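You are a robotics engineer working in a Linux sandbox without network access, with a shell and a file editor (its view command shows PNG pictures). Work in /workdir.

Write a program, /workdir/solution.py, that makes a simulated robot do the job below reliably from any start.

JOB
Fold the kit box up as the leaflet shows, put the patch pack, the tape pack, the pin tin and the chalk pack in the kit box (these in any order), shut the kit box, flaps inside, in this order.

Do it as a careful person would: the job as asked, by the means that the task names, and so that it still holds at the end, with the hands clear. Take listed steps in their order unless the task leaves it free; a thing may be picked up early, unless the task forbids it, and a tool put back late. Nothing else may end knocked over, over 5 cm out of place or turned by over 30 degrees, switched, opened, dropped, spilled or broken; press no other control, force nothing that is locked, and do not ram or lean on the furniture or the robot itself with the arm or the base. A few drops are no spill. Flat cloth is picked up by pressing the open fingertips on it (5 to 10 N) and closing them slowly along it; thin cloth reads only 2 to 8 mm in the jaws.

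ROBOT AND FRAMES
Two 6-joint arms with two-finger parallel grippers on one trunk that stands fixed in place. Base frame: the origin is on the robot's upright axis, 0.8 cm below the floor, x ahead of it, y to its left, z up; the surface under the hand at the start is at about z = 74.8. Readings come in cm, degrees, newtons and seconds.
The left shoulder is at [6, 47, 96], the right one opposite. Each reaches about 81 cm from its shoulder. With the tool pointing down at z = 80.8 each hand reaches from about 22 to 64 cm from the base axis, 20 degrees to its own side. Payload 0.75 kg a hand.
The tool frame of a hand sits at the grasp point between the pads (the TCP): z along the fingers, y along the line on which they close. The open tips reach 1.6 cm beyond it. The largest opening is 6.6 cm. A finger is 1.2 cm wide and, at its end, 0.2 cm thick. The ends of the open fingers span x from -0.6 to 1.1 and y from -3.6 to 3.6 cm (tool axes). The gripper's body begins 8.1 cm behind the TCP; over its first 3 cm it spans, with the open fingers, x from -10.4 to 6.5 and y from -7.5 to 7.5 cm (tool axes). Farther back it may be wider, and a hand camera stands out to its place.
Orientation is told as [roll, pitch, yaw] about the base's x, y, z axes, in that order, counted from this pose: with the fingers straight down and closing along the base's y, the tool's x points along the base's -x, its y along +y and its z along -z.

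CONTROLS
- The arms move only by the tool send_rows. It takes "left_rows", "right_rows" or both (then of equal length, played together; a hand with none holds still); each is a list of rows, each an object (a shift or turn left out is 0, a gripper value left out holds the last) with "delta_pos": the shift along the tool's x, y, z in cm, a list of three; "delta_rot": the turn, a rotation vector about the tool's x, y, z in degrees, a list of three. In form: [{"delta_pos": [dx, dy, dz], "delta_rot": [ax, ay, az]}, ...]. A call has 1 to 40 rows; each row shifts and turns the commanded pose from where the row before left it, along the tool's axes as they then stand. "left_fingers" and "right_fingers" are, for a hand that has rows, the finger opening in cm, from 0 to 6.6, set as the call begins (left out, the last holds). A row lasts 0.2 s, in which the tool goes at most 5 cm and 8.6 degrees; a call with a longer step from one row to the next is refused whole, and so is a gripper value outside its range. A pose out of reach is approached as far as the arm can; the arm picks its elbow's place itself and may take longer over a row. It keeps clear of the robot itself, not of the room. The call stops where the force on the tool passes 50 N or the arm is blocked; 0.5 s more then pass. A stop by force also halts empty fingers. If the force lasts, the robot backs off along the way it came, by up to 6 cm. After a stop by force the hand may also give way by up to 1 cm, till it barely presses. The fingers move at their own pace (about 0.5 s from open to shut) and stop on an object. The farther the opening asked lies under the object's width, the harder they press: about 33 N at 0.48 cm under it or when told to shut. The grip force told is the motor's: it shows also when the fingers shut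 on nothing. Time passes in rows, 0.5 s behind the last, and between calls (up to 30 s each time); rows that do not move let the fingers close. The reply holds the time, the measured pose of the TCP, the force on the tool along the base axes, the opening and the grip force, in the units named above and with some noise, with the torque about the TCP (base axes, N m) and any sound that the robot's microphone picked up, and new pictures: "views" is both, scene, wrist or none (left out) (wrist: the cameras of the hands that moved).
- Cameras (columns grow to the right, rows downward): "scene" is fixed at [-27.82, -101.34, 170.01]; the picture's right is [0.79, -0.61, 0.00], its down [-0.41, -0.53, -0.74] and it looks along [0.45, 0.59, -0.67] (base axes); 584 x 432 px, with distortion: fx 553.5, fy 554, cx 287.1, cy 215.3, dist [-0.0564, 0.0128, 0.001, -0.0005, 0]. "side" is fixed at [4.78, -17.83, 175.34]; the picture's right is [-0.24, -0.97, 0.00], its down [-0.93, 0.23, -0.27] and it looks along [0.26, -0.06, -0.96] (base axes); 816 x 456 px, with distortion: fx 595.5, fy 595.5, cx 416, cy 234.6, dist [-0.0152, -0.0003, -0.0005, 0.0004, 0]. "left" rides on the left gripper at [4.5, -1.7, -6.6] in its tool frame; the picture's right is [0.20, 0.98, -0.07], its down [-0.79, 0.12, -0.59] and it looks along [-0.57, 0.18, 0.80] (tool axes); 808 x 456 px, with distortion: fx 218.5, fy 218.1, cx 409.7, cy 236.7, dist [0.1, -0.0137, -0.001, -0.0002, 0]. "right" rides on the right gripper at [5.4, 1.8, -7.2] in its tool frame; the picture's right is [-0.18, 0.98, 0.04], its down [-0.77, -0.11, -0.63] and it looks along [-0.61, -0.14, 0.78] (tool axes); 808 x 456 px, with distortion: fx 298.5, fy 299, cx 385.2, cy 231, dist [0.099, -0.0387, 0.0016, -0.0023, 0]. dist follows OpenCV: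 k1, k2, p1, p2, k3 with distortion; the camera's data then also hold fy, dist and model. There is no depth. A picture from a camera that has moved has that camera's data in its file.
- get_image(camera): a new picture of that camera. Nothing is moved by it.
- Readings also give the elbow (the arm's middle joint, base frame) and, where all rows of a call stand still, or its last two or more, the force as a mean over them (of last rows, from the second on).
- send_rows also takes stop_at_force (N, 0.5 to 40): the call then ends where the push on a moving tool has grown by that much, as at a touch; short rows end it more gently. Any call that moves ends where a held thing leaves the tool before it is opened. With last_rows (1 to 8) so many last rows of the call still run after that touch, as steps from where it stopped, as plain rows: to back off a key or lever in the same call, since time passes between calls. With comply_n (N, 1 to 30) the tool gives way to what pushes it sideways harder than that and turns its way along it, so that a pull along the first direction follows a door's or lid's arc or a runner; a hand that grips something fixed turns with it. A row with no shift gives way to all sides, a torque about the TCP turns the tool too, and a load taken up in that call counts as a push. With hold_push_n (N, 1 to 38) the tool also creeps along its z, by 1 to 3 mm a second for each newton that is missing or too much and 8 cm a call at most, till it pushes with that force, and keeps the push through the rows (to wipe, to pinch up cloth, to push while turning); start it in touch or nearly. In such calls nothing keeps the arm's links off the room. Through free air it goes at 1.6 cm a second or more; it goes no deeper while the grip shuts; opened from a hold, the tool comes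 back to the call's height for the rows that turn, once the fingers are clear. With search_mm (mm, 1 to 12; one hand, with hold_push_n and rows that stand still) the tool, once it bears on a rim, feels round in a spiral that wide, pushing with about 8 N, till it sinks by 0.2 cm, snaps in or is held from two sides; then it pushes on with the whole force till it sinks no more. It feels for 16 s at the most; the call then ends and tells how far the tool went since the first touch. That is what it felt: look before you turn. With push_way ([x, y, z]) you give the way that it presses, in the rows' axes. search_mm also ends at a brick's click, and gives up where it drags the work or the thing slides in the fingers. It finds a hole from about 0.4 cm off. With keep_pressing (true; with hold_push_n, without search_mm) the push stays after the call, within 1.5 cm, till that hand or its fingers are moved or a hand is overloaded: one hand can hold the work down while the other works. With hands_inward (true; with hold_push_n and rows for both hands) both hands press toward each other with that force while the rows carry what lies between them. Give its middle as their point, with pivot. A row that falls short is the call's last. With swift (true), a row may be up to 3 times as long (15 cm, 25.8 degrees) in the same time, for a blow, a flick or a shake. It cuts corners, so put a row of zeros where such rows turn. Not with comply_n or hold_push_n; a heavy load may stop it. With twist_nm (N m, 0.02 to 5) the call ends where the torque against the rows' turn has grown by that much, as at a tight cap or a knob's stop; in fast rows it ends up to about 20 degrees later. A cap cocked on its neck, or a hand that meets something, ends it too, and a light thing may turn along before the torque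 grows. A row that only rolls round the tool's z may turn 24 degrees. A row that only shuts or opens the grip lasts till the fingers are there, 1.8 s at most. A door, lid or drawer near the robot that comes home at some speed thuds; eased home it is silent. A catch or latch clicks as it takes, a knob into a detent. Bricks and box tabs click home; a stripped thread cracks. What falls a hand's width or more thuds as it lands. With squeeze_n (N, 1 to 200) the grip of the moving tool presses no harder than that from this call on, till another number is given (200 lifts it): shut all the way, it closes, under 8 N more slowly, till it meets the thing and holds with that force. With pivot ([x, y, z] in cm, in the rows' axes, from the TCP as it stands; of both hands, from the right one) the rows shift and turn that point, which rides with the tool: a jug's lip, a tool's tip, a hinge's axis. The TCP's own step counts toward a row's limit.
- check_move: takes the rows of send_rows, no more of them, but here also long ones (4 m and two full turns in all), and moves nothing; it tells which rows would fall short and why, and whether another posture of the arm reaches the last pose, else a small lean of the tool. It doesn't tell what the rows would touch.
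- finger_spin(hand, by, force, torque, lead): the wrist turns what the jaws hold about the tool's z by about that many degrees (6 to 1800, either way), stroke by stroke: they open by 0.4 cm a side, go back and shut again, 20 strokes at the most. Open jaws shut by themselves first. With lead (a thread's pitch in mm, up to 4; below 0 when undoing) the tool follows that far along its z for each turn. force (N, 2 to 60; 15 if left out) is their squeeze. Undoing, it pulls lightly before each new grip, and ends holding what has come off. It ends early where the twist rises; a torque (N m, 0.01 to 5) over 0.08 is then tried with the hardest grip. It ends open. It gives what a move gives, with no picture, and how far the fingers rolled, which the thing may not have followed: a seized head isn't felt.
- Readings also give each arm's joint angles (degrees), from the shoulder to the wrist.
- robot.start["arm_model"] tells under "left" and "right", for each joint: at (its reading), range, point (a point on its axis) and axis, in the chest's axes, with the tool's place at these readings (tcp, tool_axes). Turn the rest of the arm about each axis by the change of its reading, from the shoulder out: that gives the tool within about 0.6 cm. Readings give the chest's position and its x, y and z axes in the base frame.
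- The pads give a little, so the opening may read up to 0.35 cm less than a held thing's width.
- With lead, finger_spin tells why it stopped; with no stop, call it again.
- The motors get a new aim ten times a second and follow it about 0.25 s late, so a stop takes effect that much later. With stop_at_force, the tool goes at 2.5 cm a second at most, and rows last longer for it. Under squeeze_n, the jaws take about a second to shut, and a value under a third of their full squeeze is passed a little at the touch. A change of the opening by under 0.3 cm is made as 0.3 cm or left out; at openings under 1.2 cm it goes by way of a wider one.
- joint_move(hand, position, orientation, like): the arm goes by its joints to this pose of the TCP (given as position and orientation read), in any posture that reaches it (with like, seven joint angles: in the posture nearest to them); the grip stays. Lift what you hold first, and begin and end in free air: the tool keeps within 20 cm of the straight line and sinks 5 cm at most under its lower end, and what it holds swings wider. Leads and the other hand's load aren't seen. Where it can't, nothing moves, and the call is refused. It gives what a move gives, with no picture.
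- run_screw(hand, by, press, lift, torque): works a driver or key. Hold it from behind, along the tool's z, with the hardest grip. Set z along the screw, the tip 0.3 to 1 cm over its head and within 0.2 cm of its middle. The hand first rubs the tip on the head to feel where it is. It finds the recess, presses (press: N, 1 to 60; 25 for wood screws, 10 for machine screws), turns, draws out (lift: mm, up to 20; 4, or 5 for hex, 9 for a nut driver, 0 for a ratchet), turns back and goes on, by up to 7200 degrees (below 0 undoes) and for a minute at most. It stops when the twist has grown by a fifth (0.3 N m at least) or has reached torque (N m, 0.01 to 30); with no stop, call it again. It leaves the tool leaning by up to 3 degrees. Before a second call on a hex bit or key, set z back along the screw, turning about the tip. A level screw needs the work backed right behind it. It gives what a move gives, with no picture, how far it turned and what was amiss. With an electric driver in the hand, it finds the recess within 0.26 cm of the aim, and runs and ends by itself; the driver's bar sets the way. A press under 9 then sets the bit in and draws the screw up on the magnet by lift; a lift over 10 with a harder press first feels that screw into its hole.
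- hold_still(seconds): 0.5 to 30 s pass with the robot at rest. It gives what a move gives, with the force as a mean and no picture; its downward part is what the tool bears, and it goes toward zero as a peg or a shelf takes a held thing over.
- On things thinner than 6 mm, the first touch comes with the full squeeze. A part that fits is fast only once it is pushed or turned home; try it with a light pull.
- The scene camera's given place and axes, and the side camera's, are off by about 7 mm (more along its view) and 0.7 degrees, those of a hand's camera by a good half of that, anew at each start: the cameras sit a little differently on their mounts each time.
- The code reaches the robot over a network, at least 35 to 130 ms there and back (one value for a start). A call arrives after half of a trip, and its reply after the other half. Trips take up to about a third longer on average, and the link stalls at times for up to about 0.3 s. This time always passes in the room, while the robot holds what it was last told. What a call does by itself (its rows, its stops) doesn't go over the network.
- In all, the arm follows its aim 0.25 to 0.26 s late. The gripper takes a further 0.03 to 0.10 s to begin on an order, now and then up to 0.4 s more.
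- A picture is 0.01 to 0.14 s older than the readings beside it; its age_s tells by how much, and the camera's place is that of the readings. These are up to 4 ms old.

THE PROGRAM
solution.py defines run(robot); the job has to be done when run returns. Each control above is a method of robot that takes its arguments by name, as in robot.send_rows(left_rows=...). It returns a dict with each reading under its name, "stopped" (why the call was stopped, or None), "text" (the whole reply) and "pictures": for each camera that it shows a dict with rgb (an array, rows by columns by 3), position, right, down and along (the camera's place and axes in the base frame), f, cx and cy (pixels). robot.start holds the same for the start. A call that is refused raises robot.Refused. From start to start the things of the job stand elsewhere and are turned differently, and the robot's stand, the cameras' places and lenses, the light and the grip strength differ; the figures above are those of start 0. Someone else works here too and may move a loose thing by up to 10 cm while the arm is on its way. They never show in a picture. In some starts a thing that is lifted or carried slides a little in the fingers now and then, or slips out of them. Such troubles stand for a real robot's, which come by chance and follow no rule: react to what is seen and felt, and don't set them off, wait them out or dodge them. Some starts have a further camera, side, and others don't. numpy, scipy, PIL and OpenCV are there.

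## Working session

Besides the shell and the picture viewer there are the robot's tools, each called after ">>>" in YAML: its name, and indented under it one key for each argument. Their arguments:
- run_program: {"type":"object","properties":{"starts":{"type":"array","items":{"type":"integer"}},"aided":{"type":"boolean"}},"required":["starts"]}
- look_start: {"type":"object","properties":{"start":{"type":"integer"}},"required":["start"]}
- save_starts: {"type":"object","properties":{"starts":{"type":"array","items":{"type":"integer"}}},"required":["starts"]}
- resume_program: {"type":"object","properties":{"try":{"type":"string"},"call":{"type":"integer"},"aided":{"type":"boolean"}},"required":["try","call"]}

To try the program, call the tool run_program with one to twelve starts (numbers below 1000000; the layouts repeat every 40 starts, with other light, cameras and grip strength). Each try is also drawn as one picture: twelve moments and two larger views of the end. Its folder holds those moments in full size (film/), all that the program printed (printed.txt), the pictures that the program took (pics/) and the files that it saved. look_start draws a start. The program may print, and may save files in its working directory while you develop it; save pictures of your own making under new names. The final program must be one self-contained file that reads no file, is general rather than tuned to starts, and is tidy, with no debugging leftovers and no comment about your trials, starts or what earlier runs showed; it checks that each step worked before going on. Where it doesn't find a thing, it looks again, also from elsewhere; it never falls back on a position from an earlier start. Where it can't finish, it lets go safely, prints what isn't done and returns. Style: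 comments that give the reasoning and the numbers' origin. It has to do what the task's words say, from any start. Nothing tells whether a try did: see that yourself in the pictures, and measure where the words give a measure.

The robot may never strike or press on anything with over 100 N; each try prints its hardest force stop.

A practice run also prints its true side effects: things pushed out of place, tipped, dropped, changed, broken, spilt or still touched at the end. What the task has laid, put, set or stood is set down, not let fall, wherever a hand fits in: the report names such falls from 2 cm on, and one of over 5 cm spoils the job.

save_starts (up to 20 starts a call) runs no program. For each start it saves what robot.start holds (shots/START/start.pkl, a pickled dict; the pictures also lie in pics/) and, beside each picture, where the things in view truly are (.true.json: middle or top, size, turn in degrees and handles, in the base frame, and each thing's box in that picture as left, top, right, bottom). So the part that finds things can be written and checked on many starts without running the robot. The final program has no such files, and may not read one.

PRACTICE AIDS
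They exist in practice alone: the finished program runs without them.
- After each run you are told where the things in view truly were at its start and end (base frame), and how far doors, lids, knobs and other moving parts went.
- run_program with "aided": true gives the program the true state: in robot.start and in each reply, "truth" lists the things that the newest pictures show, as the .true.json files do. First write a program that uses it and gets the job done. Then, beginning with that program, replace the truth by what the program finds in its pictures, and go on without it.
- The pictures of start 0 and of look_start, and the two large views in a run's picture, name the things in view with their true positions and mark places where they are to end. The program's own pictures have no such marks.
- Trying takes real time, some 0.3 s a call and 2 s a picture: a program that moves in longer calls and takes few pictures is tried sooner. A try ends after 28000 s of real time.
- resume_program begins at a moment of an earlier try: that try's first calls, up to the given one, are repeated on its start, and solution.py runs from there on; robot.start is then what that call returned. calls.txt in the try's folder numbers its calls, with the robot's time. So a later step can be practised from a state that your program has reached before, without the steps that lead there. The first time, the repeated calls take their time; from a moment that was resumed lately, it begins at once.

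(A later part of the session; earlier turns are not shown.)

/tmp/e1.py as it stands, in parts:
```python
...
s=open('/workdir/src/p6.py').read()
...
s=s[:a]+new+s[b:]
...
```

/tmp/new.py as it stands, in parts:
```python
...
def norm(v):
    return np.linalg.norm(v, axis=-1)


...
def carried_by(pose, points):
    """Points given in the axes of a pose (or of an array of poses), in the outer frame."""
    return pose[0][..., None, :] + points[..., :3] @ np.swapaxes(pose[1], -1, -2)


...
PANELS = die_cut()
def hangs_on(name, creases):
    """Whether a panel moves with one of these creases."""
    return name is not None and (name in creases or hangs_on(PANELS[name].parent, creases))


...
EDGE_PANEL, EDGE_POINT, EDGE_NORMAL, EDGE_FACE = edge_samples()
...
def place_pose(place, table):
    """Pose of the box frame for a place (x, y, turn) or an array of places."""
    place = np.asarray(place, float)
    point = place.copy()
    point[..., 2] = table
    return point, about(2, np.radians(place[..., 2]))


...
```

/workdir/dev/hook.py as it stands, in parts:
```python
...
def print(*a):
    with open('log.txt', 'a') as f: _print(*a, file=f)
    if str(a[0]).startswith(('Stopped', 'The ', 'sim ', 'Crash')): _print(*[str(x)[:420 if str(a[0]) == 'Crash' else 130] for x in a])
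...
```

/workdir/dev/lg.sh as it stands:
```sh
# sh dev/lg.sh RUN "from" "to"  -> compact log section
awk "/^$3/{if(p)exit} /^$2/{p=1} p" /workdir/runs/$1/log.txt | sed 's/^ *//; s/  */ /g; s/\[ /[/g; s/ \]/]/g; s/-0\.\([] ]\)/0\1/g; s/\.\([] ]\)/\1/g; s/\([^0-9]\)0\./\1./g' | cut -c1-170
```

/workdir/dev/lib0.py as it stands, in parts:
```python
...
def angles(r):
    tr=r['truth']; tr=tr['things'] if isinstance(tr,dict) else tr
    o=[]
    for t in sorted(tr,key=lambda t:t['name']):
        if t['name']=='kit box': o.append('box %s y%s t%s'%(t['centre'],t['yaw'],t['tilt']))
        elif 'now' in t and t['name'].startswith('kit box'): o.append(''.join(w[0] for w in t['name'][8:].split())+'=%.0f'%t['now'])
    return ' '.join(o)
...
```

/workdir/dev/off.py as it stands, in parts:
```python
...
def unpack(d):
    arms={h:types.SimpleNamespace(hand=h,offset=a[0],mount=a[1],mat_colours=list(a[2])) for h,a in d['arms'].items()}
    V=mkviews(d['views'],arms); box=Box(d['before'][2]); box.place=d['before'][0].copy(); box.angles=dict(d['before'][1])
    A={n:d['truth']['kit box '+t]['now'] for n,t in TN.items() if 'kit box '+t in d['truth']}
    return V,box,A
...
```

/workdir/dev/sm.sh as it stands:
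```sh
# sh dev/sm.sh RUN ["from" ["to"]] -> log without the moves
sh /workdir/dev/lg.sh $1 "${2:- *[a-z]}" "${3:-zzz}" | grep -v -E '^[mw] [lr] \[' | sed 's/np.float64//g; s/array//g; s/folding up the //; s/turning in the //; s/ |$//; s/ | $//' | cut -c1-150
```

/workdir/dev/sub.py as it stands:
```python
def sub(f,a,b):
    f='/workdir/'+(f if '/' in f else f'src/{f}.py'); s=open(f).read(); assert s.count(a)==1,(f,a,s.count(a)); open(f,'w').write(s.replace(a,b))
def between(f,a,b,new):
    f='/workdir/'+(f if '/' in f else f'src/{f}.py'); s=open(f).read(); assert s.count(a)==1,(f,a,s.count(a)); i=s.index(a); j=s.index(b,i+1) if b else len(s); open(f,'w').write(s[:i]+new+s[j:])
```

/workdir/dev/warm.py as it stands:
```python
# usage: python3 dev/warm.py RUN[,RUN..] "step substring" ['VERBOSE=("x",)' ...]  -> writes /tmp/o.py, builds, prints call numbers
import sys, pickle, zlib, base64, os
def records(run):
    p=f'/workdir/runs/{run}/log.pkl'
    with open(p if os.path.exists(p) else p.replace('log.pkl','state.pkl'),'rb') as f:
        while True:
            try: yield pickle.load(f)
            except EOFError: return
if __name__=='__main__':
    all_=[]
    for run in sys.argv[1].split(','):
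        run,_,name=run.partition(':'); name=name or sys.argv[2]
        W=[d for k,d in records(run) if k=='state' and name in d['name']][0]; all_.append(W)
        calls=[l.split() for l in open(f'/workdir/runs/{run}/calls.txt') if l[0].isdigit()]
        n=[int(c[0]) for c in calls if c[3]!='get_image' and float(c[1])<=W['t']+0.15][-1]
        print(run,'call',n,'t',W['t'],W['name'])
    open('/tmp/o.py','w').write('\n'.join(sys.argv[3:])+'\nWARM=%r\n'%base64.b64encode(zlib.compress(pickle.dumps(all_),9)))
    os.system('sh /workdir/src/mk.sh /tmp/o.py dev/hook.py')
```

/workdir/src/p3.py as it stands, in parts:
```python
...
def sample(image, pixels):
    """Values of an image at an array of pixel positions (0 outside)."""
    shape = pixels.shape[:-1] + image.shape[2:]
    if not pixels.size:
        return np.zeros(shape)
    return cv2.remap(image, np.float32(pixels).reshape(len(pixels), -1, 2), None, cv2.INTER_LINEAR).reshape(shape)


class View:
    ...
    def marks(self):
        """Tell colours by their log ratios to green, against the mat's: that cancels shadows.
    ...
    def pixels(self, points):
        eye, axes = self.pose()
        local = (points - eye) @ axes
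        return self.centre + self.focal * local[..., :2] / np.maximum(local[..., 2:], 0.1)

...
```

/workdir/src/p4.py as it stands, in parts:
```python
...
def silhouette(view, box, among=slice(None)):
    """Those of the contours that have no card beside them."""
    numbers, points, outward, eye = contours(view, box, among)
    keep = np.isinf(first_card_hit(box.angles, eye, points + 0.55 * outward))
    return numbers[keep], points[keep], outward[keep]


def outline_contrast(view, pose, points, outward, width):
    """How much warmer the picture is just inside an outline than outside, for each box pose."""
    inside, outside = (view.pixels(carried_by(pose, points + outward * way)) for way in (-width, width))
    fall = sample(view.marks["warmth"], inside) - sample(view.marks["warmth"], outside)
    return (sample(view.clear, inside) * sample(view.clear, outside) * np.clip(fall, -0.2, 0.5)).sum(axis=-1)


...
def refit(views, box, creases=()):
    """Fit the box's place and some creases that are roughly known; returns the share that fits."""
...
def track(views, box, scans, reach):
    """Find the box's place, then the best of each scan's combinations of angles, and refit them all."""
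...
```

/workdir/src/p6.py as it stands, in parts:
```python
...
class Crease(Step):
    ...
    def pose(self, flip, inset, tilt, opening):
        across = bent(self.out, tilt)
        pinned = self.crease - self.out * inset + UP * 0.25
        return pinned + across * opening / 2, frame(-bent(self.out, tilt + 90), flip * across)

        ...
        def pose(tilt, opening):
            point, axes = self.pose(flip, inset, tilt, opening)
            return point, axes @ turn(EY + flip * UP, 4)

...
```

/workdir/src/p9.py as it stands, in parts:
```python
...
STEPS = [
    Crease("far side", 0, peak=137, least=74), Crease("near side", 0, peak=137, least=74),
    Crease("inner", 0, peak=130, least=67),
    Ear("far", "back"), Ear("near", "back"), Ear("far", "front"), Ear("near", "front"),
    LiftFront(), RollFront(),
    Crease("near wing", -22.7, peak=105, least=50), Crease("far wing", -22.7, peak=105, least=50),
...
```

```bash
cd /workdir; cat src/p4.py | sed -n 120,235p; cat /tmp/t30.txt | cut -c1-110; cat dev/hook.py; cat dev/dry.sh
```

```text
    # The spreads follow the robot's data sheet: wrist errors of a few degrees, mounts 4 mm off.
    per_arm = [1.2, 0.6, 0.6, 2.5, 2.5, 2.5] + [0.3] * 3 + [0.4] * 3
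    return fit_edges(views, box, apply, np.array([3, 3, 6, 1] + per_arm * len(before)),
                     (7, 6, 5, 4, 3, 2, 1.3, 0.8, 0.6))


def outline_score(views, box, width=0.25):
    return sum(outline_contrast(view, box.pose(), *silhouette(view, box)[1:], width) for view in views)


def search_wrist_errors(views, box, arm):
    """The fit may lock on to false edges unless it begins within about 2 degrees of the truth."""
    scores = {}
    for wrist in product(np.radians([-6, -3, 0, 3, 6]), repeat=3):
        arm.offset = np.array([0, 0, 0, *wrist])
        scores[wrist] = outline_score(views, box, 0.8)
    arm.offset = np.array([0, 0, 0, *max(scores, key=scores.get)])


def seems_moved(view, box):
    """Whether a view shows the box clearly better at some other place than at the known one."""
    here, score = box.place, outline_score([view], box, 0.6)
    outline = view.pixels(carried_by(box.pose(), silhouette(view, box)[1]))
    in_view = sample(view.clear, outline).sum()
    if score > 0.22 * in_view or in_view < 20:
        return False
    search_place([view], box, 12, 30)
    better = outline_score([view], box, 0.6) > 2 * score + 12 and norm((box.place - here) * (1, 1, 0.2)) > 1.5
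    box.place = here
    return better


def refit(views, box, creases=()):
    """Fit the box's place and some creases that are roughly known; returns the share that fits."""
    place, angles = box.place, dict(box.angles)

    def apply(x):
        box.place = place + x[:3]
        box.angles.update({name: angles[name] + change for name, change in zip(creases, x[3:])})

    return fit_edges(views, box, apply, np.array([0.7, 0.7, 2] + [3] * len(creases)), (3, 2, 1.3, 0.8, 0.6))


def track(views, box, scans, reach):
    """Find the box's place, then the best of each scan's combinations of angles, and refit them all."""
    creases = [name for scan in scans for name in scan]
    creases += [name for name in PANELS if hangs_on(name, ["back"]) and box.angles[name] > 15 and name not in creases]
    search_place(views, box, reach, 3 + 3 * reach, [name for scan in scans for name in scan if np.ptp(scan[name]) > 45])
    for scan in scans:
        scores, expected = {}, np.array([box.angles[name] for name in scan])
        for angles in product(*scan.values()):   # a hidden panel keeps the angle that is expected
            box.angles.update(zip(scan, angles))
            scores[angles] = sum(agreement(view, box) for view in views) - 0.03 * np.abs(angles - expected).sum()
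        box.angles.update(zip(scan, max(scores, key=scores.get)))
    return refit(views, box, creases)


# ---------------------------------------------------------------- finding the things, mapping the table

# Usual length and width; each varies by some percent. All four are about 2 cm high.
SIZES = {"patch pack": (5.5, 5.5), "tape pack": (7.8, 3.9), "chalk pack": (5.2, 3.8), "pin tin": (4.7, 4.7)}
TIN_LABEL = 0.72   # diameter of the label over that of the tin
MAP_LOW, MAP_HIGH = np.array([0, -85]), np.array([90, 65])


class Thing(namedtuple("Thing", "middle heading length width")):
    """A pack or the tin as it lies: the middle of its underside, and the way of its length."""

    @property
    def radius(self):
        return np.hypot(self.length, self.width) / 2

    def cloud(self):
        local = np.array(list(product(np.linspace(-0.5, 0.5, 8), np.linspace(-0.5, 0.5, 6), (0.2, 1.8))))
        return carried_by((self.middle, turn(UP, self.heading)), local * (self.length, self.width, 1))


def map_grid(cell, height):
    x, y = np.meshgrid(*(np.arange(low, high, cell) for low, high in zip(MAP_LOW, MAP_HIGH)), indexing="ij")
    return np.dstack([x, y, np.full_like(x, height, float)])


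def votes(views, names, cell, heights):
    """For each mark and map cell, the share of the views that show it there at all heights.

    Steep views count most. Where no view reaches, the share is 0.
    """
    grids = [np.float32(map_grid(cell, height)) for height in heights]
    marked, seen = dict.fromkeys(names, 0.0), 0.03
    for view in views:
        pixels = [np.float32(view.pixels(grid)) for grid in grids]
        sight = np.float32(view.pose()[0]) - grids[0]
        weight = (sight[..., 2] / norm(sight)) ** 4 * np.all([sample(view.clear, p) for p in pixels], axis=0)
        seen = seen + weight
        for name in names:
            marked[name] += weight * np.all([sample(np.uint8(view.marks[name]), p) for p in pixels], axis=0)
    return {name: marked[name] / seen for name in names}


def blobs(mask, cell):
    """Map points of each blob in a mask, and of each pair of them: a label parts a pack in two."""
    labels, _ = ndimage.label(ndimage.binary_opening(ndimage.binary_closing(mask)))
    parts = [np.float32(MAP_LOW + (np.argwhere(labels[window] == number) + [w.start for w in window]) * cell)
             for number, window in enumerate(ndimage.find_objects(labels), start=1)]
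    parts = [part for part in parts if len(part) * cell ** 2 > 1.5]
    return parts + [np.vstack(pair) for pair in combinations(parts, 2) if norm(pair[0][0] - pair[1][0]) < 9]


def find_things(views, expected, level, walls, within, cell=0.2):
    """For each name in `expected`, the blob of its colour that is most like it and nearest.

    A spot belongs to a pack's footprint where its colour shows both near the bottom and
    at the top, which takes the side faces out of slanting views. Card in the shade can be
    as orange as the chalk pack, but nothing lies where the box has its `walls`.
    """
095 212 321 p_the_far_side 0.95 0.00 0.00 2 0.3 0.95 0.00 0.00 2 0.3
095 201 313 p_the_far_side 0.93 0.00 0.00 0 0.4 0.94 0.00 0.00 0 0.4
095 212 369 p_the_far_side 0.53 0.19 0.19 40 2.1 0.53 0.19 0.18 40 2.1
095 201 363 p_the_far_side 0.92 0.00 0.00 0 0.9 0.92 0.00 0.00 0 0.9
095 212 399 _the_near_side 0.46 0.00 0.00 0 3.2 0.46 0.00 0.00 0 3.2
095 201 421 p_the_far_side 0.84 0.00 0.00 2 0.1 0.84 0.00 0.00 2 0.1
095 201 450 _the_near_side 0.84 0.00 0.00 0 0.0 0.84 0.00 0.00 0 0.0
095 212 417 _the_near_side 0.51 0.00 0.00 0 3.1 0.51 0.00 0.00 0 3.1
095 201 518 _the_near_side 0.88 0.00 0.00 2 0.7 0.88 0.00 0.00 2 0.7
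095 212 450 _the_near_side 0.70 0.00 0.00 2 0.1 0.69 0.00 0.00 4 0.1
095 201 566 _the_near_side 0.89 0.00 0.00 5 0.2 0.89 0.00 0.00 5 0.2
095 212 476 _the_near_side 0.74 0.00 0.00 1 0.1 0.75 0.00 0.00 2 0.1
095 201 624 _the_near_side 0.78 0.00 0.01 1 0.6 0.78 0.00 0.01 1 0.6
095 212 510 _the_near_side 0.72 0.00 0.00 1 0.0 0.74 0.00 0.00 1 0.1
095 201 687 g_up_the_inner 0.72 0.00 0.01 2 0.6 0.72 0.00 0.01 2 0.6
095 212 544 _the_near_side 0.71 0.00 0.00 2 0.0 0.72 0.00 0.00 2 0.0
095 201 734 g_up_the_inner 0.61 0.00 0.01 0 0.5 0.63 0.00 0.01 0 0.5
095 212 579 _the_near_side 0.76 0.00 0.00 1 0.0 0.76 0.00 0.00 1 0.0
095 212 614 _the_near_side 0.72 0.00 0.00 2 0.0 0.70 0.00 0.00 2 0.0
095 201 791 g_up_the_inner 0.58 0.01 0.01 0 0.1 0.57 0.01 0.01 0 0.1
095 201 913 e_far_back_ear 0.62 0.00 0.00 0 0.1 0.61 0.00 0.00 0 0.1
095 212 648 _the_near_side 0.73 0.00 0.00 2 0.0 0.76 0.00 0.00 2 0.0
095 212 683 _the_near_side 0.71 0.00 0.00 2 0.0 0.70 0.00 0.00 2 0.0
095 212 717 _the_near_side 0.70 0.00 0.00 2 0.0 0.70 0.00 0.00 2 0.0
095 215 325 p_the_far_side 0.94 0.00 0.00 1 0.5 0.91 0.00 0.00 0 0.5
095 215 367 p_the_far_side 0.91 0.00 0.00 0 0.5 0.91 0.00 0.00 0 0.5
095 215 418 p_the_far_side 0.65 0.00 0.00 1 0.4 0.65 0.00 0.00 1 0.4
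095 215 448 _the_near_side 0.78 0.00 0.00 0 0.4 0.77 0.00 0.00 0 0.4
095 215 515 _the_near_side 0.71 0.00 0.00 1 0.5 0.72 0.00 0.00 1 0.5
095 201 983 e_far_back_ear 0.82 0.00 0.01 1 0.3 0.81 0.00 0.01 1 0.3
095 215 559 _the_near_side 0.76 0.00 0.00 1 1.3 0.75 0.00 0.00 0 1.3
095 215 611 _the_near_side 0.52 0.01 0.02 1 0.1 0.53 0.01 0.02 0 0.0
095 215 674 g_up_the_inner 0.61 0.00 0.01 0 0.8 0.61 0.00 0.01 0 0.8
095 215 719 g_up_the_inner 0.41 0.15 0.14 68 2.5 0.45 0.23 0.12 35 1.0
095 215 736 g_up_the_inner 0.44 0.13 0.12 73 2.5 0.45 0.13 0.12 72 2.4
095 215 797 g_up_the_inner 0.60 0.01 0.01 4 0.3 0.60 0.01 0.01 4 0.3
095 215 907 e_far_back_ear 0.62 0.02 0.00 0 0.1 0.63 0.02 0.00 0 0.1
095 201 1063 _near_back_ear 0.78 0.01 0.02 0 0.0 0.78 0.01 0.02 0 0.0
095 215 987 e_far_back_ear 0.73 0.00 0.01 2 0.1 0.75 0.00 0.01 2 0.1
095 201 1147 _far_front_ear 0.82 0.02 0.01 1 0.3 0.82 0.02 0.01 1 0.3
095 215 1060 _near_back_ear 0.60 0.00 0.01 1 0.4 0.60 0.00 0.01 1 0.4
095 201 1229 near_front_ear 0.73 0.00 0.02 0 0.3 0.73 0.00 0.02 0 0.3
095 201 1289 the_front_wall 0.75 0.00 0.00 2 0.1 0.75 0.00 0.00 2 0.1
095 201 1326 the_front_wall 0.68 0.00 0.00 0 0.5 0.67 0.00 0.00 0 0.5
095 215 1133 _far_front_ear 0.70 0.00 0.00 0 0.5 0.70 0.00 0.00 3 0.5
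095 201 1475 the_front_wall 0.62 0.00 0.00 5 0.1 0.61 0.00 0.00 5 0.1
095 201 1514 _the_near_wing 0.60 0.00 0.00 0 0.1 0.60 0.00 0.00 0 0.1
095 201 1584 _the_near_wing 0.78 0.00 0.00 3 0.7 0.78 0.00 0.00 3 0.7
095 201 1645 _the_near_wing 0.75 0.00 0.00 2 0.1 0.75 0.00 0.00 2 0.1
095 201 1711 p_the_far_wing 0.71 0.00 0.00 3 0.2 0.71 0.00 0.00 3 0.2
095 201 1767 p_the_far_wing 0.73 0.00 0.00 0 0.3 0.72 0.00 0.00 0 0.3
095 201 1827 ng_up_the_tuck 0.77 0.00 0.00 1 0.2 0.76 0.00 0.00 1 0.2
095 215 1213 near_front_ear 0.59 0.01 0.03 5 0.9 0.59 0.01 0.03 3 0.9
095 201 1875 ng_up_the_tuck 0.79 0.00 0.00 1 0.1 0.79 0.00 0.00 1 0.1
095 201 1924 ng_up_the_tuck 0.74 0.00 0.00 1 0.4 0.73 0.00 0.00 1 0.4
095 215 1270 the_front_wall 0.61 0.00 0.01 4 0.3 0.62 0.00 0.01 4 0.2
095 201 1960 ll_and_the_lid 0.52 0.00 0.00 0 0.2 0.52 0.00 0.00 0 0.2
095 215 1336 the_front_wall 0.40 0.00 0.00 0 0.2 0.41 0.00 0.00 0 0.2
095 215 1353 the_front_wall 0.51 0.00 0.00 0 0.3 0.51 0.00 0.00 0 0.3
095 215 1517 the_front_wall 0.54 0.00 0.00 2 0.5 0.58 0.00 0.00 5 0.5
095 215 1553 _the_near_wing 0.49 0.00 0.00 0 0.1 0.49 0.00 0.00 0 0.2
095 201 2026 ll_and_the_lid 0.66 0.00 0.00 4 0.1 0.66 0.00 0.00 4 0.1
095 215 1622 _the_near_wing 0.76 0.00 0.00 1 0.5 0.76 0.00 0.00 2 0.5
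095 201 2080 _the_tape_pack 0.61 0.00 0.00 0 0.5 0.62 0.00 0.00 0 0.5
095 215 1681 _the_near_wing 0.74 0.00 0.01 1 0.4 0.74 0.00 0.01 1 0.4
095 201 2123 ng_the_pin_tin 0.51 0.00 0.00 0 0.3 0.51 0.00 0.00 0 0.3
095 201 2179 the_patch_pack 0.41 0.00 0.00 0 0.3 0.42 0.00 0.00 0 0.3
095 215 1747 p_the_far_wing 0.73 0.00 0.00 0 0.4 0.72 0.00 0.00 0 0.4
095 215 1800 p_the_far_wing 0.54 0.00 0.00 1 0.1 0.54 0.00 0.00 1 0.1
095 201 2204 the_patch_pack 0.51 0.00 0.00 0 0.4 0.51 0.00 0.00 0 0.4
095 215 1834 ng_up_the_tuck 0.46 0.00 0.00 0 0.2 0.46 0.00 0.00 0 0.2
095 201 2249 the_chalk_pack 0.56 0.00 0.00 0 0.0 0.57 0.00 0.00 0 0.0
095 201 2293 the_chalk_pack 0.43 0.00 0.00 0 0.2 0.42 0.00 0.00 0 0.2
095 215 1855 ng_up_the_tuck 0.44 0.00 0.00 0 0.1 0.45 0.00 0.00 0 0.1
095 201 2318 the_chalk_pack 0.47 0.00 0.00 0 0.0 0.48 0.00 0.00 0 0.0
095 215 1923 ng_up_the_tuck 0.59 0.00 0.00 0 0.6 0.59 0.00 0.00 0 0.6
095 201 2360 s_wings_inside 0.58 0.00 0.00 0 0.0 0.58 0.00 0.00 0 0.0
095 215 1977 ng_up_the_tuck 0.72 0.00 0.00 1 0.0 0.71 0.00 0.00 1 0.0
095 215 2028 ng_up_the_tuck 0.78 0.00 0.01 1 0.2 0.80 0.00 0.01 1 0.2
095 215 2094 ll_and_the_lid 0.55 0.00 0.00 3 0.2 0.54 0.00 0.00 3 0.2
095 201 2471 s_wings_inside 0.50 0.02 0.00 1 4.2 0.68 0.00 0.00 1 4.8
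095 215 2146 _the_tape_pack 0.43 0.00 0.01 0 0.4 0.42 0.00 0.01 0 0.4
095 215 2163 _the_tape_pack 0.42 0.00 0.00 0 0.3 0.42 0.00 0.00 0 0.3
095 215 2224 ng_the_pin_tin 0.44 0.00 0.00 0 0.7 0.44 0.00 0.00 0 0.7
095 215 2247 ng_the_pin_tin 0.47 0.00 0.00 0 0.5 0.48 0.00 0.00 0 0.5
095 215 2298 the_patch_pack 0.41 0.00 0.01 0 0.1 0.40 0.00 0.01 0 0.2
095 215 2324 the_patch_pack 0.51 0.00 0.00 0 0.2 0.51 0.00 0.00 0 0.2
095 215 2367 the_chalk_pack 0.45 0.00 0.00 0 0.4 0.44 0.00 0.00 0 0.4
095 215 2393 the_chalk_pack 0.54 0.00 0.00 0 0.1 0.54 0.00 0.00 0 0.1
095 201 2504 s_wings_inside 0.67 0.00 0.00 0 0.6 0.65 0.00 0.01 0 0.6
095 215 2447 the_chalk_pack 0.47 0.00 0.00 0 0.3 0.49 0.00 0.00 0 0.3
095 201 2544 s_wings_inside 0.47 0.00 0.00 0 0.5 0.47 0.00 0.00 0 0.5
095 215 2488 s_wings_inside 0.41 0.00 0.00 0 0.4 0.41 0.00 0.00 0 0.4
095 215 2508 s_wings_inside 0.54 0.00 0.01 0 0.5 0.54 0.00 0.01 0 0.5
095 201 2621 s_wings_inside 0.06 0.37 0.31 48 3.3 0.13 0.19 0.14 49 5.4
095 215 2627 s_wings_inside 0.36 0.27 0.24 18 2.5 0.61 0.00 0.00 1 4.4
095 201 2640 s_wings_inside 0.17 0.18 0.18 88 2.5 0.18 0.16 0.15 91 5.7


# ======== dev hook
import pickle, time, zlib, base64, os, traceback
np.set_printoptions(precision=1, suppress=True, linewidth=200)
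USE_TRUTH = globals().get('USE_TRUTH', False)
VERBOSE = globals().get('VERBOSE', ())
WARM = globals().get('WARM')
FINE = globals().get('FINE', ())
STOP_AFTER = globals().get('STOP_AFTER')
_print = print
def print(*a):
    with open('log.txt', 'a') as f: _print(*a, file=f)
    if str(a[0]).startswith(('Stopped', 'The ', 'sim ', 'Crash')): _print(*[str(x)[:420 if str(a[0]) == 'Crash' else 130] for x in a])
TN = {'front': 'front wall', 'rim': 'wall top', 'inner': 'inner wall', 'back': 'back wall', 'lid': 'lid', 'tuck': 'lid flap'}
for a, b in (('far', 'left'), ('near', 'right')):
    TN.update({a + ' side': b + ' side', a + ' front ear': b + ' front ear', a + ' back ear': b + ' back ear', a + ' wing': b + ' lid wing'})
def short(n): return ''.join(w[0] for w in n.split()) if ' ' in n else n[:2]
TRUTH, LOG, LAST = {}, {}, {}
def true_angles(): return {n: TRUTH['kit box ' + t]['now'] for n, t in TN.items() if 'kit box ' + t in TRUTH}
def dump(kind, data):
    for name in ['log.pkl'] + ['state.pkl'] * (kind == 'state'):
        with open(name, 'ab') as f: pickle.dump((kind, data), f)
def packed_views(views):
    return [dict({k: v for k, v in w.__dict__.items() if k in ('q', 'focal', 'centre')}, arm=w.arm.hand, rgb=cv2.imencode('.png', w.rgb)[1], clear=cv2.imencode('.png', w.clear)[1]) for w in views]
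def arms_state(job): return {h: (a.offset, a.mount, list(a.mat_colours)) for h, a in job.drive.arms.items()}
_take = Drive.take
def take(self, reply):
    _take(self, reply); TRUTH.update({t['name']: dict(t, t=reply['t']) for t in reply.get('truth') or []})
    for l in reply['text'].split('\n'):
        if l.startswith('heard'): print('   [%d] %s' % (reply['t'], l))
        if 'out of reach' in l: print('   [%d] %s' % (reply['t'], l[:600]), *[(h[0], np.degrees(self.joints(h)).round(), 'aim', np.degrees(self.arms[h].q).round()) for h in HANDS])
Drive.take = take
def peek(job):
    if 'truth' in job.drive.robot.start or TRUTH:
        for cam in [c for c in ('side', 'scene') if c in LOG.get('cams', ('scene',))][:2 if job.left_to_do and any(v in job.left_to_do[0].name for v in FINE) else 1]:
            r = job.drive.robot.get_image(camera=cam)
            TRUTH.update({t['name']: dict(t, t=job.drive.reply['t']) for t in r.get('truth') or []})
def changed():
    A = true_angles(); s = ' '.join('%s=%d' % (short(n), v) for n, v in A.items() if abs(v - LAST.get(n, 0)) > 2.5)
    LAST.update({n: v for n, v in A.items() if abs(v - LAST.get(n, 0)) > 2.5}); return s
_move, _wait = Drive.move_both, Drive.wait
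def report(d, tag, hands):
    job = LOG['job']
    if job.left_to_do and job.pilot.at_work:
        if any(v in job.left_to_do[0].name for v in VERBOSE): peek(job)
        B = job.box.pose()[1]
        print('     ', tag, *['%s %s e%s F%s w%.2f/%d t%.1f' % (h[0], job.box.to_box(d.at(h)[0]), (d.at(h)[0] - d.aim(h)[0]) @ B, np.round(np.array(d.reply[h + '_wrist_force']) @ B).astype(int), d.opening(h), d.reply[h + '_gripper_force'], np.degrees(np.arcsin(d.at(h)[1][2, 1]))) for h in hands], changed())
def move_both(self, paths, *a, **k):
    n = len(next(iter(paths.values()))); fine = LOG['job'].left_to_do and any(v in LOG['job'].left_to_do[0].name for v in FINE) and n < 9
    for part in [{h: p[i:i + 1] for h, p in paths.items()} for i in range(n)] if fine and n else [paths]:
        _move(self, part, *a, **k); LOG['hands'] = list(paths); report(self, 'm', paths)
def wait(self, s): _wait(self, s); report(self, 'w', LOG['hands'])
Drive.move_both, Drive.wait = move_both, wait
_track = track
def track(views, box, scans, reach):
    job = LOG['job']; before = (box.place.copy(), dict(box.angles), box.table); creases = [n for s in scans for n in s]
    if reach < 3:
        peek(job)
        dump('look', dict(views=packed_views(views), arms=arms_state(job), before=before, creases=creases, truth=dict(TRUTH), t=job.drive.reply['t'], step=job.left_to_do[0].name if job.left_to_do else 'end', things={n: tuple(t) for n, t in job.scene.things.items()}))
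    A = true_angles(); share = _track(views, box, scans, reach)
    fresh = lambda n: '' if TRUTH['kit box ' + TN[n]]['t'] > job.drive.reply['t'] - 12 else '?'
    print('   [%d] look%s %.2f %s d%s' % (job.drive.reply['t'], '' if reach < 3 else reach, share, box.place, box.place - before[0]), *['%s=%d%s' % (short(n), box.angles[n], '(%d%s)' % (A[n], fresh(n)) if n in A else '') for n in creases], '|', *[c for c in changed().split() if c.split('=')[0] not in map(short, creases)])
    return share
_find = Scene.find
def find(self, views, *a, **k):
    job = LOG['job']; before = {n: tuple(t) for n, t in self.things.items()}; r = _find(self, views, *a, **k)
    print('   find', a, k, r, *[(n[:2], t.middle[:2], round(t.heading), round(float(t.length), 1), round(float(t.width), 1), 'd', (t.middle - before[n][0])[:2] if n in before else None) for n, t in self.things.items() if a and n == a[0]])
    if 1: dump('find', dict(args=(a, k), views=packed_views(views), arms=arms_state(job), before=(self.box.place.copy(), dict(self.box.angles), self.box.table), things=before, truth=dict(TRUTH), t=job.drive.reply['t']))
    return r
Scene.find = find
_cal = calibrate
def calibrate(*a):
    r = _cal(*a); print('   calibrate %.2f' % r); return r
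_was = seems_moved
def seems_moved(view, box):
    job = LOG['job']; dump('near', dict(views=packed_views([view]), arms=arms_state(job), before=(box.place.copy(), dict(box.angles), box.table), truth=dict(TRUTH), t=job.drive.reply['t'], step=job.left_to_do[0].name))
    return _was(view, box)
def save_state(job):
    S = job.scene; room = dict(S.room.__dict__); room['distance'] = np.packbits(room['distance'] <= 0), room['distance'].shape
    dump('state', dict(t=job.drive.reply['t'], left=[x.name for x in job.left_to_do], name=job.left_to_do[0].name, arms={h: a.__dict__ for h, a in job.drive.arms.items()}, box=S.box.__dict__, things={n: tuple(t) for n, t in S.things.items()}, packed={n: tuple(t) for n, t in S.packed.items()}, room=room, cams=LOG['cams'], reply={k: v for k, v in job.drive.reply.items() if k not in ('pictures', 'truth')}))
def load_scene(S, W):
    S.box.__dict__.update(W['box']); S.things = {n: Thing(*t) for n, t in W['things'].items()}
    S.packed = {n: Thing(*t) for n, t in W['packed'].items()}; S.room = Room.__new__(Room); S.room.__dict__.update(W['room']); bits, shape = S.room.distance; solid = np.unpackbits(bits)[:np.prod(shape)].reshape(shape) > 0
    S.room.distance = np.float32(ndimage.distance_transform_edt(~solid) - ndimage.distance_transform_edt(solid))
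_carry = Job.carry_out
def carry_out(self, step):
    save_state(self); _carry(self, step)
    if STOP_AFTER and STOP_AFTER in step.name: self.left_to_do.pop(0); save_state(self); raise GeneratorExit('dev stop')
Job.carry_out = carry_out
_init = Job.__init__
def init(self, robot):
    LOG['job'] = self; LOG['cams'] = list(robot.start.get('pictures') or ())
    if not WARM or robot.start['t'] < 1: return _init(self, robot)
    W = min(pickle.loads(zlib.decompress(base64.b64decode(WARM))), key=lambda w: sum(norm(np.subtract(w['reply'][h + '_position'], robot.start[h + '_position'])) for h in HANDS)); LOG['cams'] = W['cams']
    Arm.__init__ = lambda s, hand, reply: s.__dict__.update({'shut': False, **W['arms'][hand]})
    _init(self, robot); self.drive.reply = W['reply']; load_scene(self.scene, W); self.left_to_do = STEPS[[s.name for s in STEPS].index(W['name']):] if type(W['left']) is int else [s for n in W['left'] for s in STEPS if s.name == n]
    def survey(): self.planner = Planner(self.scene, self.left_to_do)
    self.survey = survey
Job.__init__ = init
_job_run = Job.run
def job_run(self):
    try: _job_run(self)
    except Setback: raise
    except Exception: print(traceback.format_exc()); print('Crash', traceback.format_exc()[-400:]); raise
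Job.run = job_run
_run = run
def run(robot):
    t0 = time.time()
    try: _run(robot)
    except GeneratorExit as e: print(e)
    except Exception: print(traceback.format_exc()); print('Crash', traceback.format_exc()[-400:])
    print('sim %d real %d' % (LOG['job'].drive.reply['t'], time.time() - t0))
# dry runs on one logged run per layout (or those named)
cd /workdir; R="$@"
[ -z "$R" ] && R=$(python3 - <<'P'
import glob,os
D={}
for p in sorted(glob.glob('/workdir/runs/*/log.txt')):
    r=p.split('/')[-2]; s=open(p).read()
    if r>'050' and 'calibrate' in s: D[int(r.split('start')[1])%40]=r
print(*[D[k] for k in sorted(D)])
P
)
echo $R | tr ' ' '\n' | OMP_NUM_THREADS=1 xargs -P 2 -n 1 python3 dev/dry3.py 2>&1
```

```bash
cd /workdir; cat dev/sub.py; sed -n 1,119p src/p4.py; sed -n 60,109p src/p3.py
```

```text
def sub(f,a,b):
    f='/workdir/'+(f if '/' in f else f'src/{f}.py'); s=open(f).read(); assert s.count(a)==1,(f,a,s.count(a)); open(f,'w').write(s.replace(a,b))
def between(f,a,b,new):
    f='/workdir/'+(f if '/' in f else f'src/{f}.py'); s=open(f).read(); assert s.count(a)==1,(f,a,s.count(a)); i=s.index(a); j=s.index(b,i+1) if b else len(s); open(f,'w').write(s[:i]+new+s[j:])
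# ---------------------------------------------------------------- finding the box

def contours(view, box, among=slice(None)):
    """The edge samples at which a panel ends for this camera, their outward ways, and the eye."""
    numbers = np.arange(len(EDGE_POINT))[among]
    points, normals, faces = (part[among] for part in folded_edges(box.angles))
    eye = box.to_box(view.pose()[0])
    rays = unit(points - eye)
    outward = unit(np.cross(np.cross(normals, faces), rays))
    outward *= np.sign(np.sum(outward * (normals + faces), axis=1))[:, None]
    keep = np.sum(normals * rays, axis=1) * np.sum(faces * rays, axis=1) < 0
    return numbers[keep], points[keep], outward[keep], eye


def silhouette(view, box, among=slice(None)):
    """Those of the contours that have no card beside them."""
    numbers, points, outward, eye = contours(view, box, among)
    keep = np.isinf(first_card_hit(box.angles, eye, points + 0.55 * outward))
    return numbers[keep], points[keep], outward[keep]


def outline_contrast(view, pose, points, outward, width):
    """How much warmer the picture is just inside an outline than outside, for each box pose."""
    inside, outside = (view.pixels(carried_by(pose, points + outward * way)) for way in (-width, width))
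    fall = sample(view.marks["warmth"], inside) - sample(view.marks["warmth"], outside)
    return (sample(view.clear, inside) * sample(view.clear, outside) * np.clip(fall, -0.2, 0.5)).sum(axis=-1)


def search_place(views, box, reach, degrees, unsure=()):
    """Move the box to the place within reach that suits the pictures best, coarse to fine.

    Panels that hang on one of the `unsure` creases have no say.
    """
    sure = np.flatnonzero(np.array([not hangs_on(name, unsure) for name in PANELS])[EDGE_PANEL])
    while reach > 0.5:
        shifts = np.linspace(-reach, reach, 15)
        changes = np.array(list(product(shifts, shifts, np.linspace(-degrees, degrees, 17))))
        poses, among = place_pose(box.place + changes, box.table), sure[::3 if reach > 3 else 1]
        scores = sum(outline_contrast(view, poses, *silhouette(view, box, among)[1:], max(reach / 8, 0.25))
                     for view in views)
        box.place = box.place + changes[np.argmax(scores - norm(changes / (reach, reach, degrees)))]
        reach, degrees = reach / 4, degrees / 4


def agreement(view, box):
    """Evidence for the box's shape: contours that show count for it, those that do not count against it.

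    In front of other card, a contour shows only as a change of brightness.
    """
    _, points, outward, eye = contours(view, box)
    behind = (first_card_hit(box.angles, eye, points + 0.4 * outward) - 1) * norm(points - eye)
    across = points[:, None] + outward[:, None] * np.linspace(-0.3, 0.3, 5)[:, None]
    pixels = view.pixels(carried_by(box.pose(), across))
    warmth, shade = sample(view.marks["warmth"], pixels), sample(view.marks["shade"], pixels)
    change = np.minimum(np.ptp(shade, axis=1), 0.4)
    evidence = np.where(np.isinf(behind), np.clip(warmth[:, 0] - warmth[:, -1], change / 2, 0.4), change)
    on_mat = sample(np.uint8(view.marks["mat"]), pixels)[:, 0]
    telling = (behind > 0.7) & sample(view.clear, pixels).all(axis=1)
    # Rims that line up, as those of a panel seen edge-on do, share the one contour that shows.
    sights = np.hstack([unit(points - eye) * norm(eye), 0.4 * outward])[telling]
    crowding = np.maximum(0, 1 - cdist(sights, sights) / 0.7).sum(axis=1)
    return np.sum((evidence - 0.18 - 0.2 * on_mat)[telling] / crowding)


def match_edges(view, box, reach):
    """Across the expected outline, find the steepest fall of warmth within `reach` degrees."""
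    numbers, points, outward = silhouette(view, box)
    expected = view.pixels(carried_by(box.pose(), points))
    rim = np.cross(outward, points - box.to_box(view.pose()[0]))
    across = unit(view.pixels(carried_by(box.pose(), points + unit(rim) * 0.05)) - expected)[:, ::-1] * (-1, 1)
    pixels = np.radians(reach) * view.focal[0]
    steps = np.arange(-round(pixels) - 1.5, round(pixels) + 1.6, 0.5)
    lines = expected[:, None] + across[:, None] * steps[:, None]
    profile = sample(view.marks["warmth"], lines)
    fall = (profile[:, :-4] - profile[:, 4:]) * sample(view.clear, lines)[:, 2:-2]
    best = (fall * (1 - 0.4 * (steps[2:-2] / pixels) ** 2))[:, 1:-1].argmax(axis=1)
    before, peak, after = (fall[np.arange(len(best)), best + i] for i in range(3))
    found = steps[best + 3] + 0.25 * np.clip((before - after) / np.minimum(before - 2 * peak + after, -1e-6), -2, 2)
    good = (peak > 0.12) & (np.minimum(before, after) > 0) & (np.abs(found) < pixels - 0.3)
    return numbers[good], (expected + across * found[:, None])[good], across[good]


def fit_edges(views, box, apply, spread, reaches):
    """Adjust some unknowns, of the given prior spread, till the model's outline lies on the seen one.

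    Returns the share of the outline in view that then has an edge within 1.5 pixels.
    """
    x = np.zeros(len(spread))

    def misses(values):
        apply(values * spread)
        points = carried_by(box.pose(), folded_edges(box.angles)[0])
        return np.concatenate([np.sum((view.pixels(points[numbers]) - seen) * across, axis=1)
                               for view, (numbers, seen, across) in zip(views, matches)])

    for reach in reaches:
        matches = [match_edges(view, box, reach) for view in views]
        miss = misses(x)
        slopes = np.column_stack([(misses(x + step) - miss) / 0.01 for step in np.eye(len(x)) * 0.01])
        change, noise = np.zeros(len(x)), reach * 1.2   # pixels; wrong matches lie farther off
        for _ in range(4):
            weighted = slopes.T / (noise ** 2 + (miss + slopes @ change) ** 2) / 4
            change = -np.linalg.solve(weighted @ slopes + np.eye(len(x)), weighted @ miss + x)
        x += change
        miss = misses(x)
    in_view = sum(sample(view.clear, view.pixels(carried_by(box.pose(), silhouette(view, box)[1]))).sum()
                  for view in views)
    return np.sum(np.abs(miss) < 1.5) / max(in_view, 60)


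def calibrate(views, box, arms):
    """The flat blank is the target for the joints' zero errors, the camera mounts and the table."""
    place, table, before = box.place, box.table, [(arm, arm.offset, arm.mount) for arm in arms]

    def apply(x):
        box.place, box.table = place + x[:3], table + x[3]
        for (arm, offset, mount), values in zip(before, x[4:].reshape(-1, 12)):
            arm.offset = offset + np.radians(values[:6])
            arm.mount = mount[0] + values[6:9], turn(values[9:], 1) @ mount[1]
        Glare bleaches a pack's top, so a third mark (2) takes in the pale parts that adjoin its colour.
        """
        mat_red, mat_blue, brightness = np.percentile(self.arm.mat_colours, 35, axis=0)
        red, green, blue = cv2.split(cv2.GaussianBlur(self.rgb.astype(np.float32), (0, 0), 0.9) + 10)
        redness, blueness = np.log(red / green / mat_red), np.log(blue / green / mat_blue)
        mat = (redness < 0.085) & (blueness < 0.2) & (self.clear > 0)
        if mat.mean() > 0.02:
            brightness = np.median(green[mat])
        warmth = np.float32((red - 0.92 * mat_red * green) / (0.6 * brightness))
        marks = {"warmth": warmth, "shade": np.log(green), "mat": mat}
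        for name, values, limits in (("patch pack", redness * (redness > -blueness), (0.41, 0.52)),
                                     ("tape pack", blueness, (0.16, 0.24)),
                                     ("chalk pack", -blueness * (redness > 0.15), (0.27, 0.45)),
                                     ("pin tin", warmth, (0.25, 0.45))):
            marks[name, 0], marks[name, 1] = (values > limit for limit in limits)
            count, labels = cv2.connectedComponents(np.uint8(marks[name, 0] | (warmth > 0.45)))
            coloured = np.bincount(labels[marks[name, 0]], minlength=count)
            marks[name, 2] = (coloured > 0.15 * np.bincount(labels.flat))[labels]
        return marks

    def pose(self):
        point, axes = forward(self.arm.hand, self.q + self.arm.offset)
        return point + axes @ self.arm.mount[0], axes @ self.arm.mount[1]

    def pixels(self, points):
        eye, axes = self.pose()
        local = (points - eye) @ axes
        return self.centre + self.focal * local[..., :2] / np.maximum(local[..., 2:], 0.1)

    def rays(self, pixels):
        across = (pixels - self.centre) / self.focal
        return unit(np.concatenate([across, np.ones_like(across[..., :1])], axis=-1)) @ self.pose()[1].T

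    def hidden(self, drive):
        """The pixels that this hand's own fingers, the other arm or the platform under the arms may cover."""
        hand, second = self.arm.hand, drive.arms[other(self.arm.hand)]
        centres, radii = arm_spheres(second.hand, second.q + second.offset, drive.opening(second.hand))
        half = drive.opening(hand) / 2
        fingers = np.vstack([np.linspace((0.3, side * (half + 0.2), 0, 1.0), (x, side * (half + 1.7), -8, 2.3), 16)
                             for side, x in product((1, -1), (1.4, -1.5))])
        eye = self.pose()[0]
        centres = np.vstack([centres, carried_by(drive.at(hand), fingers)]) - eye
        radii = np.append(radii + 1.5, fingers[:, 3])
        rows, columns = self.rgb.shape[:2]
        rays = self.rays(np.dstack(np.meshgrid(np.arange(2, columns, 4), np.arange(2, rows, 4))))
        covered = (rays @ centres.T > np.sqrt(np.maximum(norm(centres) ** 2 - radii ** 2, 0))).any(axis=-1)
        covered |= (rays @ np.cross(EY, PLATFORM_EDGES - eye).T > 0).any(axis=-1)
        return cv2.resize(covered.astype(np.uint8), (columns, rows)) > 0
```

```bash
cd /workdir; cat > dev/t31.py <<'E'
exec(open('/workdir/dev/off.py').read())
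def bare(views,box,w):
    m=c=0
    for v in views:
        _,p,o=silhouette(v,box); px=v.pixels(carried_by(box.pose(),p-w*o)); k=sample(v.clear,px)
        m+=(sample(np.uint8(v.marks['mat']),px)*k).sum(); c+=k.sum()
    return m/max(c,60)
run=sys.argv[1]; T=[int(x) for x in sys.argv[2:]]
for k,d in records(run):
    if k!='look' or int(d['t']) not in T: continue
    V,box,A=unpack(d); st=[s for s in STEPS if s.name==d['step']][0]; p0,a0=box.place.copy(),dict(box.angles)
    for reach in (2.5,6,13):
        box.place,box.angles=p0.copy(),dict(a0); s=track(V,box,st.scans if d['creases'] else (),reach)
        e=max([abs(box.angles[n]-A[n]) for n in d['creases'][:2] if n in A]+[0])
        print(run,int(d['t']),len(V),reach,'%.2f %.2f %d'%(s,bare(V,box,0.5),e),(box.place-p0).round(1),flush=True)
    if int(d['t'])==max(T): break
E
(OMP_NUM_THREADS=1 timeout 200 python3 dev/t31.py 095_start212 369 &  OMP_NUM_THREADS=1 timeout 200 python3 dev/t31.py 095_start215 719 736; wait); sh dev/sm.sh 095_start215 | sed -n 1,40p | cut -c1-170
```

```text
095_start212 369 2 2.5 0.53 0.19 40 [ 2.  -0.6  0.2]
095_start215 719 2 2.5 0.41 0.15 68 [0.  2.5 0.1]
095_start212 369 2 6 0.53 0.19 40 [ 2.  -0.6  0.2]
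095_start215 719 2 6 0.45 0.23 35 [-0.1  1.   0.4]
095_start212 369 2 13 0.53 0.19 40 [ 2.  -0.6  0.2]
095_start215 719 2 13 0.65 0.00 1 [-0.4 -1.5  0.4]
095_start215 736 3 2.5 0.44 0.13 73 [0.  2.5 0.2]
095_start215 736 3 6 0.45 0.13 72 [0.  2.4 0.3]
095_start215 736 3 13 0.67 0.01 0 [-0.4 -1.5  0.5]
calibrate .89
find () {} True
calibrate .87
find () {} True
find () {} True
far side
setting the pin tin aside
find ('pin tin',) {'within': 12} True ('pi', ([53.1, 9.3]), 90, 4.3, 4.3, 'd', ([-.2, .2]))
[325] look .94 [33.3 -25.8 -8.7] d[-.5 .2 -.5] fs=26(27)
[367] look .91 [32.9 -26 -7.7] d[-.4 -.2 1] fs=49(49)
[418] look .65 [32.5 -26.1 -7.1] d[-.4 -.1 .6] fs=84(83)
near side
moving the box to [40.0, -34.0, -7.5]
[448] look .77 [39.7 -34.2 -6.8] d[-.3 -.2 .7]
[515] look .71 [40.2 -34.4 -6.8] d[.5 -.2 -.1] ns=26(24)
[559] look .76 [41.4 -34.5 -7] d[1.3 -.1 -.2] ns=39(37)
[611] look .55 [41.4 -34.5 -7] d[-.1 0 0] ns=83(81)
inner
[674] look .61 [41.2 -35.3 -6.8] d[-.2 -.8 .3] in=23(22)
[719] look .42 [41.2 -32.7 -6.6] d[0 2.5 .1] in=102(34)
[736] look .45 [41.2 -32.8 -6.5] d[0 2.5 .2] in=107(34)
[736] look6 .44 [41.2 -32.8 -6.5] d[0 2.4 .3] in=106(34)
[736] look13 .67 [40.8 -36.8 -6.3] d[-.4 -1.5 .5] in=33(34)
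[797] look .60 [40.5 -36.6 -6.7] d[-.3 .1 -.4] in=82(77)
far back ear
setting the chalk pack aside
find ('chalk pack',) {'within': 12} True ('ch', ([45.1, 3.6]), 138, 5.0, 3.6, 'd', ([0 , .4]))
setting the tape pack aside
find ('tape pack',) {'within': 12} True ('ta', ([35.5, .9]), 24, 7.8, 3.9, 'd', ([-.1, .1]))
moving the box to [38.0, -2.0, .0]
[907] look .60 [37.9 -2.1 -.4] d[-.1 -.1 -.4]
[987] look .74 [37.9 -2 -.4] d[0 .1 .1] fs=86(83) fbe=94(95)
near back ear
[1060] look .60 [37.8 -2.4 -.4] d[-.1 -.4 0] ns=83(82) nbe=93(94)
far front ear
[1133] look .69 [37.9 -1.9 .1] d[.1 .5 .5] fs=84(84) ffe=96(95)
near front ear
[1213] look .59 [38.8 -2.2 .2] d[.8 -.3 .1] ns=77(76) nfe=93(98)
lifting the front wall
[1270] look .61 [38.5 -2.3 .8] d[-.2 -.1 .6] fr=26(29) in=66(62)
```

```bash
cd /workdir; cp -r src dev/src_095b; cat > /tmp/e.py <<'E'
exec(open('/workdir/dev/sub.py').read())
between('p4','def search_place(views','def agreement','''def sure_outline(view, box, unsure):
    """The part of the outline that stays if the `unsure` creases are bent much less than expected."""
    numbers = np.flatnonzero(np.array([not hangs_on(name, unsure) for name in PANELS])[EDGE_PANEL])
    expected = box.angles
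    for box.angles in ({**expected, **{name: expected[name] / 3 for name in unsure}}, expected):
        numbers, points, outward = silhouette(view, box, numbers)
    return points, outward


def search_place(views, box, reach, degrees, unsure=()):
    """Move the box to the place within reach that suits the pictures best, coarse to fine."""
    outlines = [sure_outline(view, box, unsure) for view in views]
    while reach > 0.5:
        shifts = np.linspace(-reach, reach, 15)
        changes = np.array(list(product(shifts, shifts, np.linspace(-degrees, degrees, 17))))
        poses, every = place_pose(box.place + changes, box.table), 3 if reach > 3 else 1
        scores = sum(outline_contrast(view, poses, points[::every], outward[::every], max(reach / 8, 0.25))
                     for view, (points, outward) in zip(views, outlines))
        box.place = box.place + changes[np.argmax(scores - norm(changes / (reach, reach, degrees)))]
        reach, degrees = reach / 4, degrees / 4


''')
between('p4','def track(views','    creases = [name for scan','''def mat_inside(views, box):
    """The share of the outline that has bare mat on its inner side; a true fit has under 3 percent."""
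    bare = in_view = 0
    for view in views:
        _, points, outward = silhouette(view, box)
        pixels = view.pixels(carried_by(box.pose(), points - 0.5 * outward))
        bare += sample(np.uint8(view.marks["mat"]), pixels).sum()
        in_view += sample(view.clear, pixels).sum()
    return bare / max(in_view, 60)


def track(views, box, scans, reach):
    """Find the box's place, then the best of each scan's combinations of angles, and refit them all."""
''')
sub('p4','    return refit(views, box, creases)\n','    return refit(views, box, creases) - 2 * max(0, mat_inside(views, box) - 0.03)\n')
E
python3 /tmp/e.py; sed -i 's/for reach in (2.5,6,13)/for reach in (2.5,6)/' dev/t31.py; cat dev/off.py | head -20; (OMP_NUM_THREADS=1 timeout 200 python3 dev/t31.py 095_start212 321 369 &  OMP_NUM_THREADS=1 timeout 200 python3 dev/t31.py 095_start215 719 736; wait)
```

```text
# offline helpers: load src + pickled views
import pickle,types,sys,glob,time,os
for p in '123456789':
    if os.path.exists(f'/workdir/src/p{p}.py'): exec(compile(open(f'/workdir/src/p{p}.py').read(),f'/workdir/src/p{p}.py','exec'))
np.set_printoptions(precision=2,suppress=True,linewidth=170)
def mkviews(D,arms):
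    V=[]
    for d in D:
        v=View.__new__(View); v.__dict__.update(d); v.arm=arms[d['arm']]
        if v.rgb.ndim<3: v.rgb=cv2.imdecode(v.rgb,1); v.clear=cv2.imdecode(v.clear,0)
        v.note_mat()
        V.append(v)
    return V
def survey(st):
    D,M,T=pickle.load(open(f'/workdir/runs/044_start{st}/views.pkl','rb'))
    arms={h:types.SimpleNamespace(hand=h,offset=np.zeros(6),mount=M[h],mat_colours=[]) for h in HANDS}
    return mkviews(D,arms),arms,T
def tile(ims,cols,name='m'):
    ims=list(ims); ims+=[ims[0]*0]*(-len(ims)%cols)
    cv2.imwrite(f'/workdir/pics/{name}.png',np.vstack([np.hstack(ims[k:k+cols]) for k in range(0,len(ims),cols)])[...,::-1])
095_start212 321 2 2.5 0.95 0.00 2 [-0.3  0.1 -0.4]
095_start215 719 2 2.5 0.65 0.00 1 [-0.4 -1.5  0.4]
095_start212 321 2 6 0.95 0.00 2 [-0.3  0.1 -0.4]
095_start215 719 2 6 0.65 0.00 1 [-0.4 -1.5  0.4]
095_start212 369 2 2.5 0.89 0.00 3 [-0.3 -0.  -0.1]
095_start215 736 3 2.5 0.66 0.01 0 [-0.4 -1.5  0.5]
095_start212 369 2 6 0.88 0.00 3 [-0.3 -0.  -0.1]
095_start215 736 3 6 0.66 0.01 0 [-0.4 -1.5  0.5]
```

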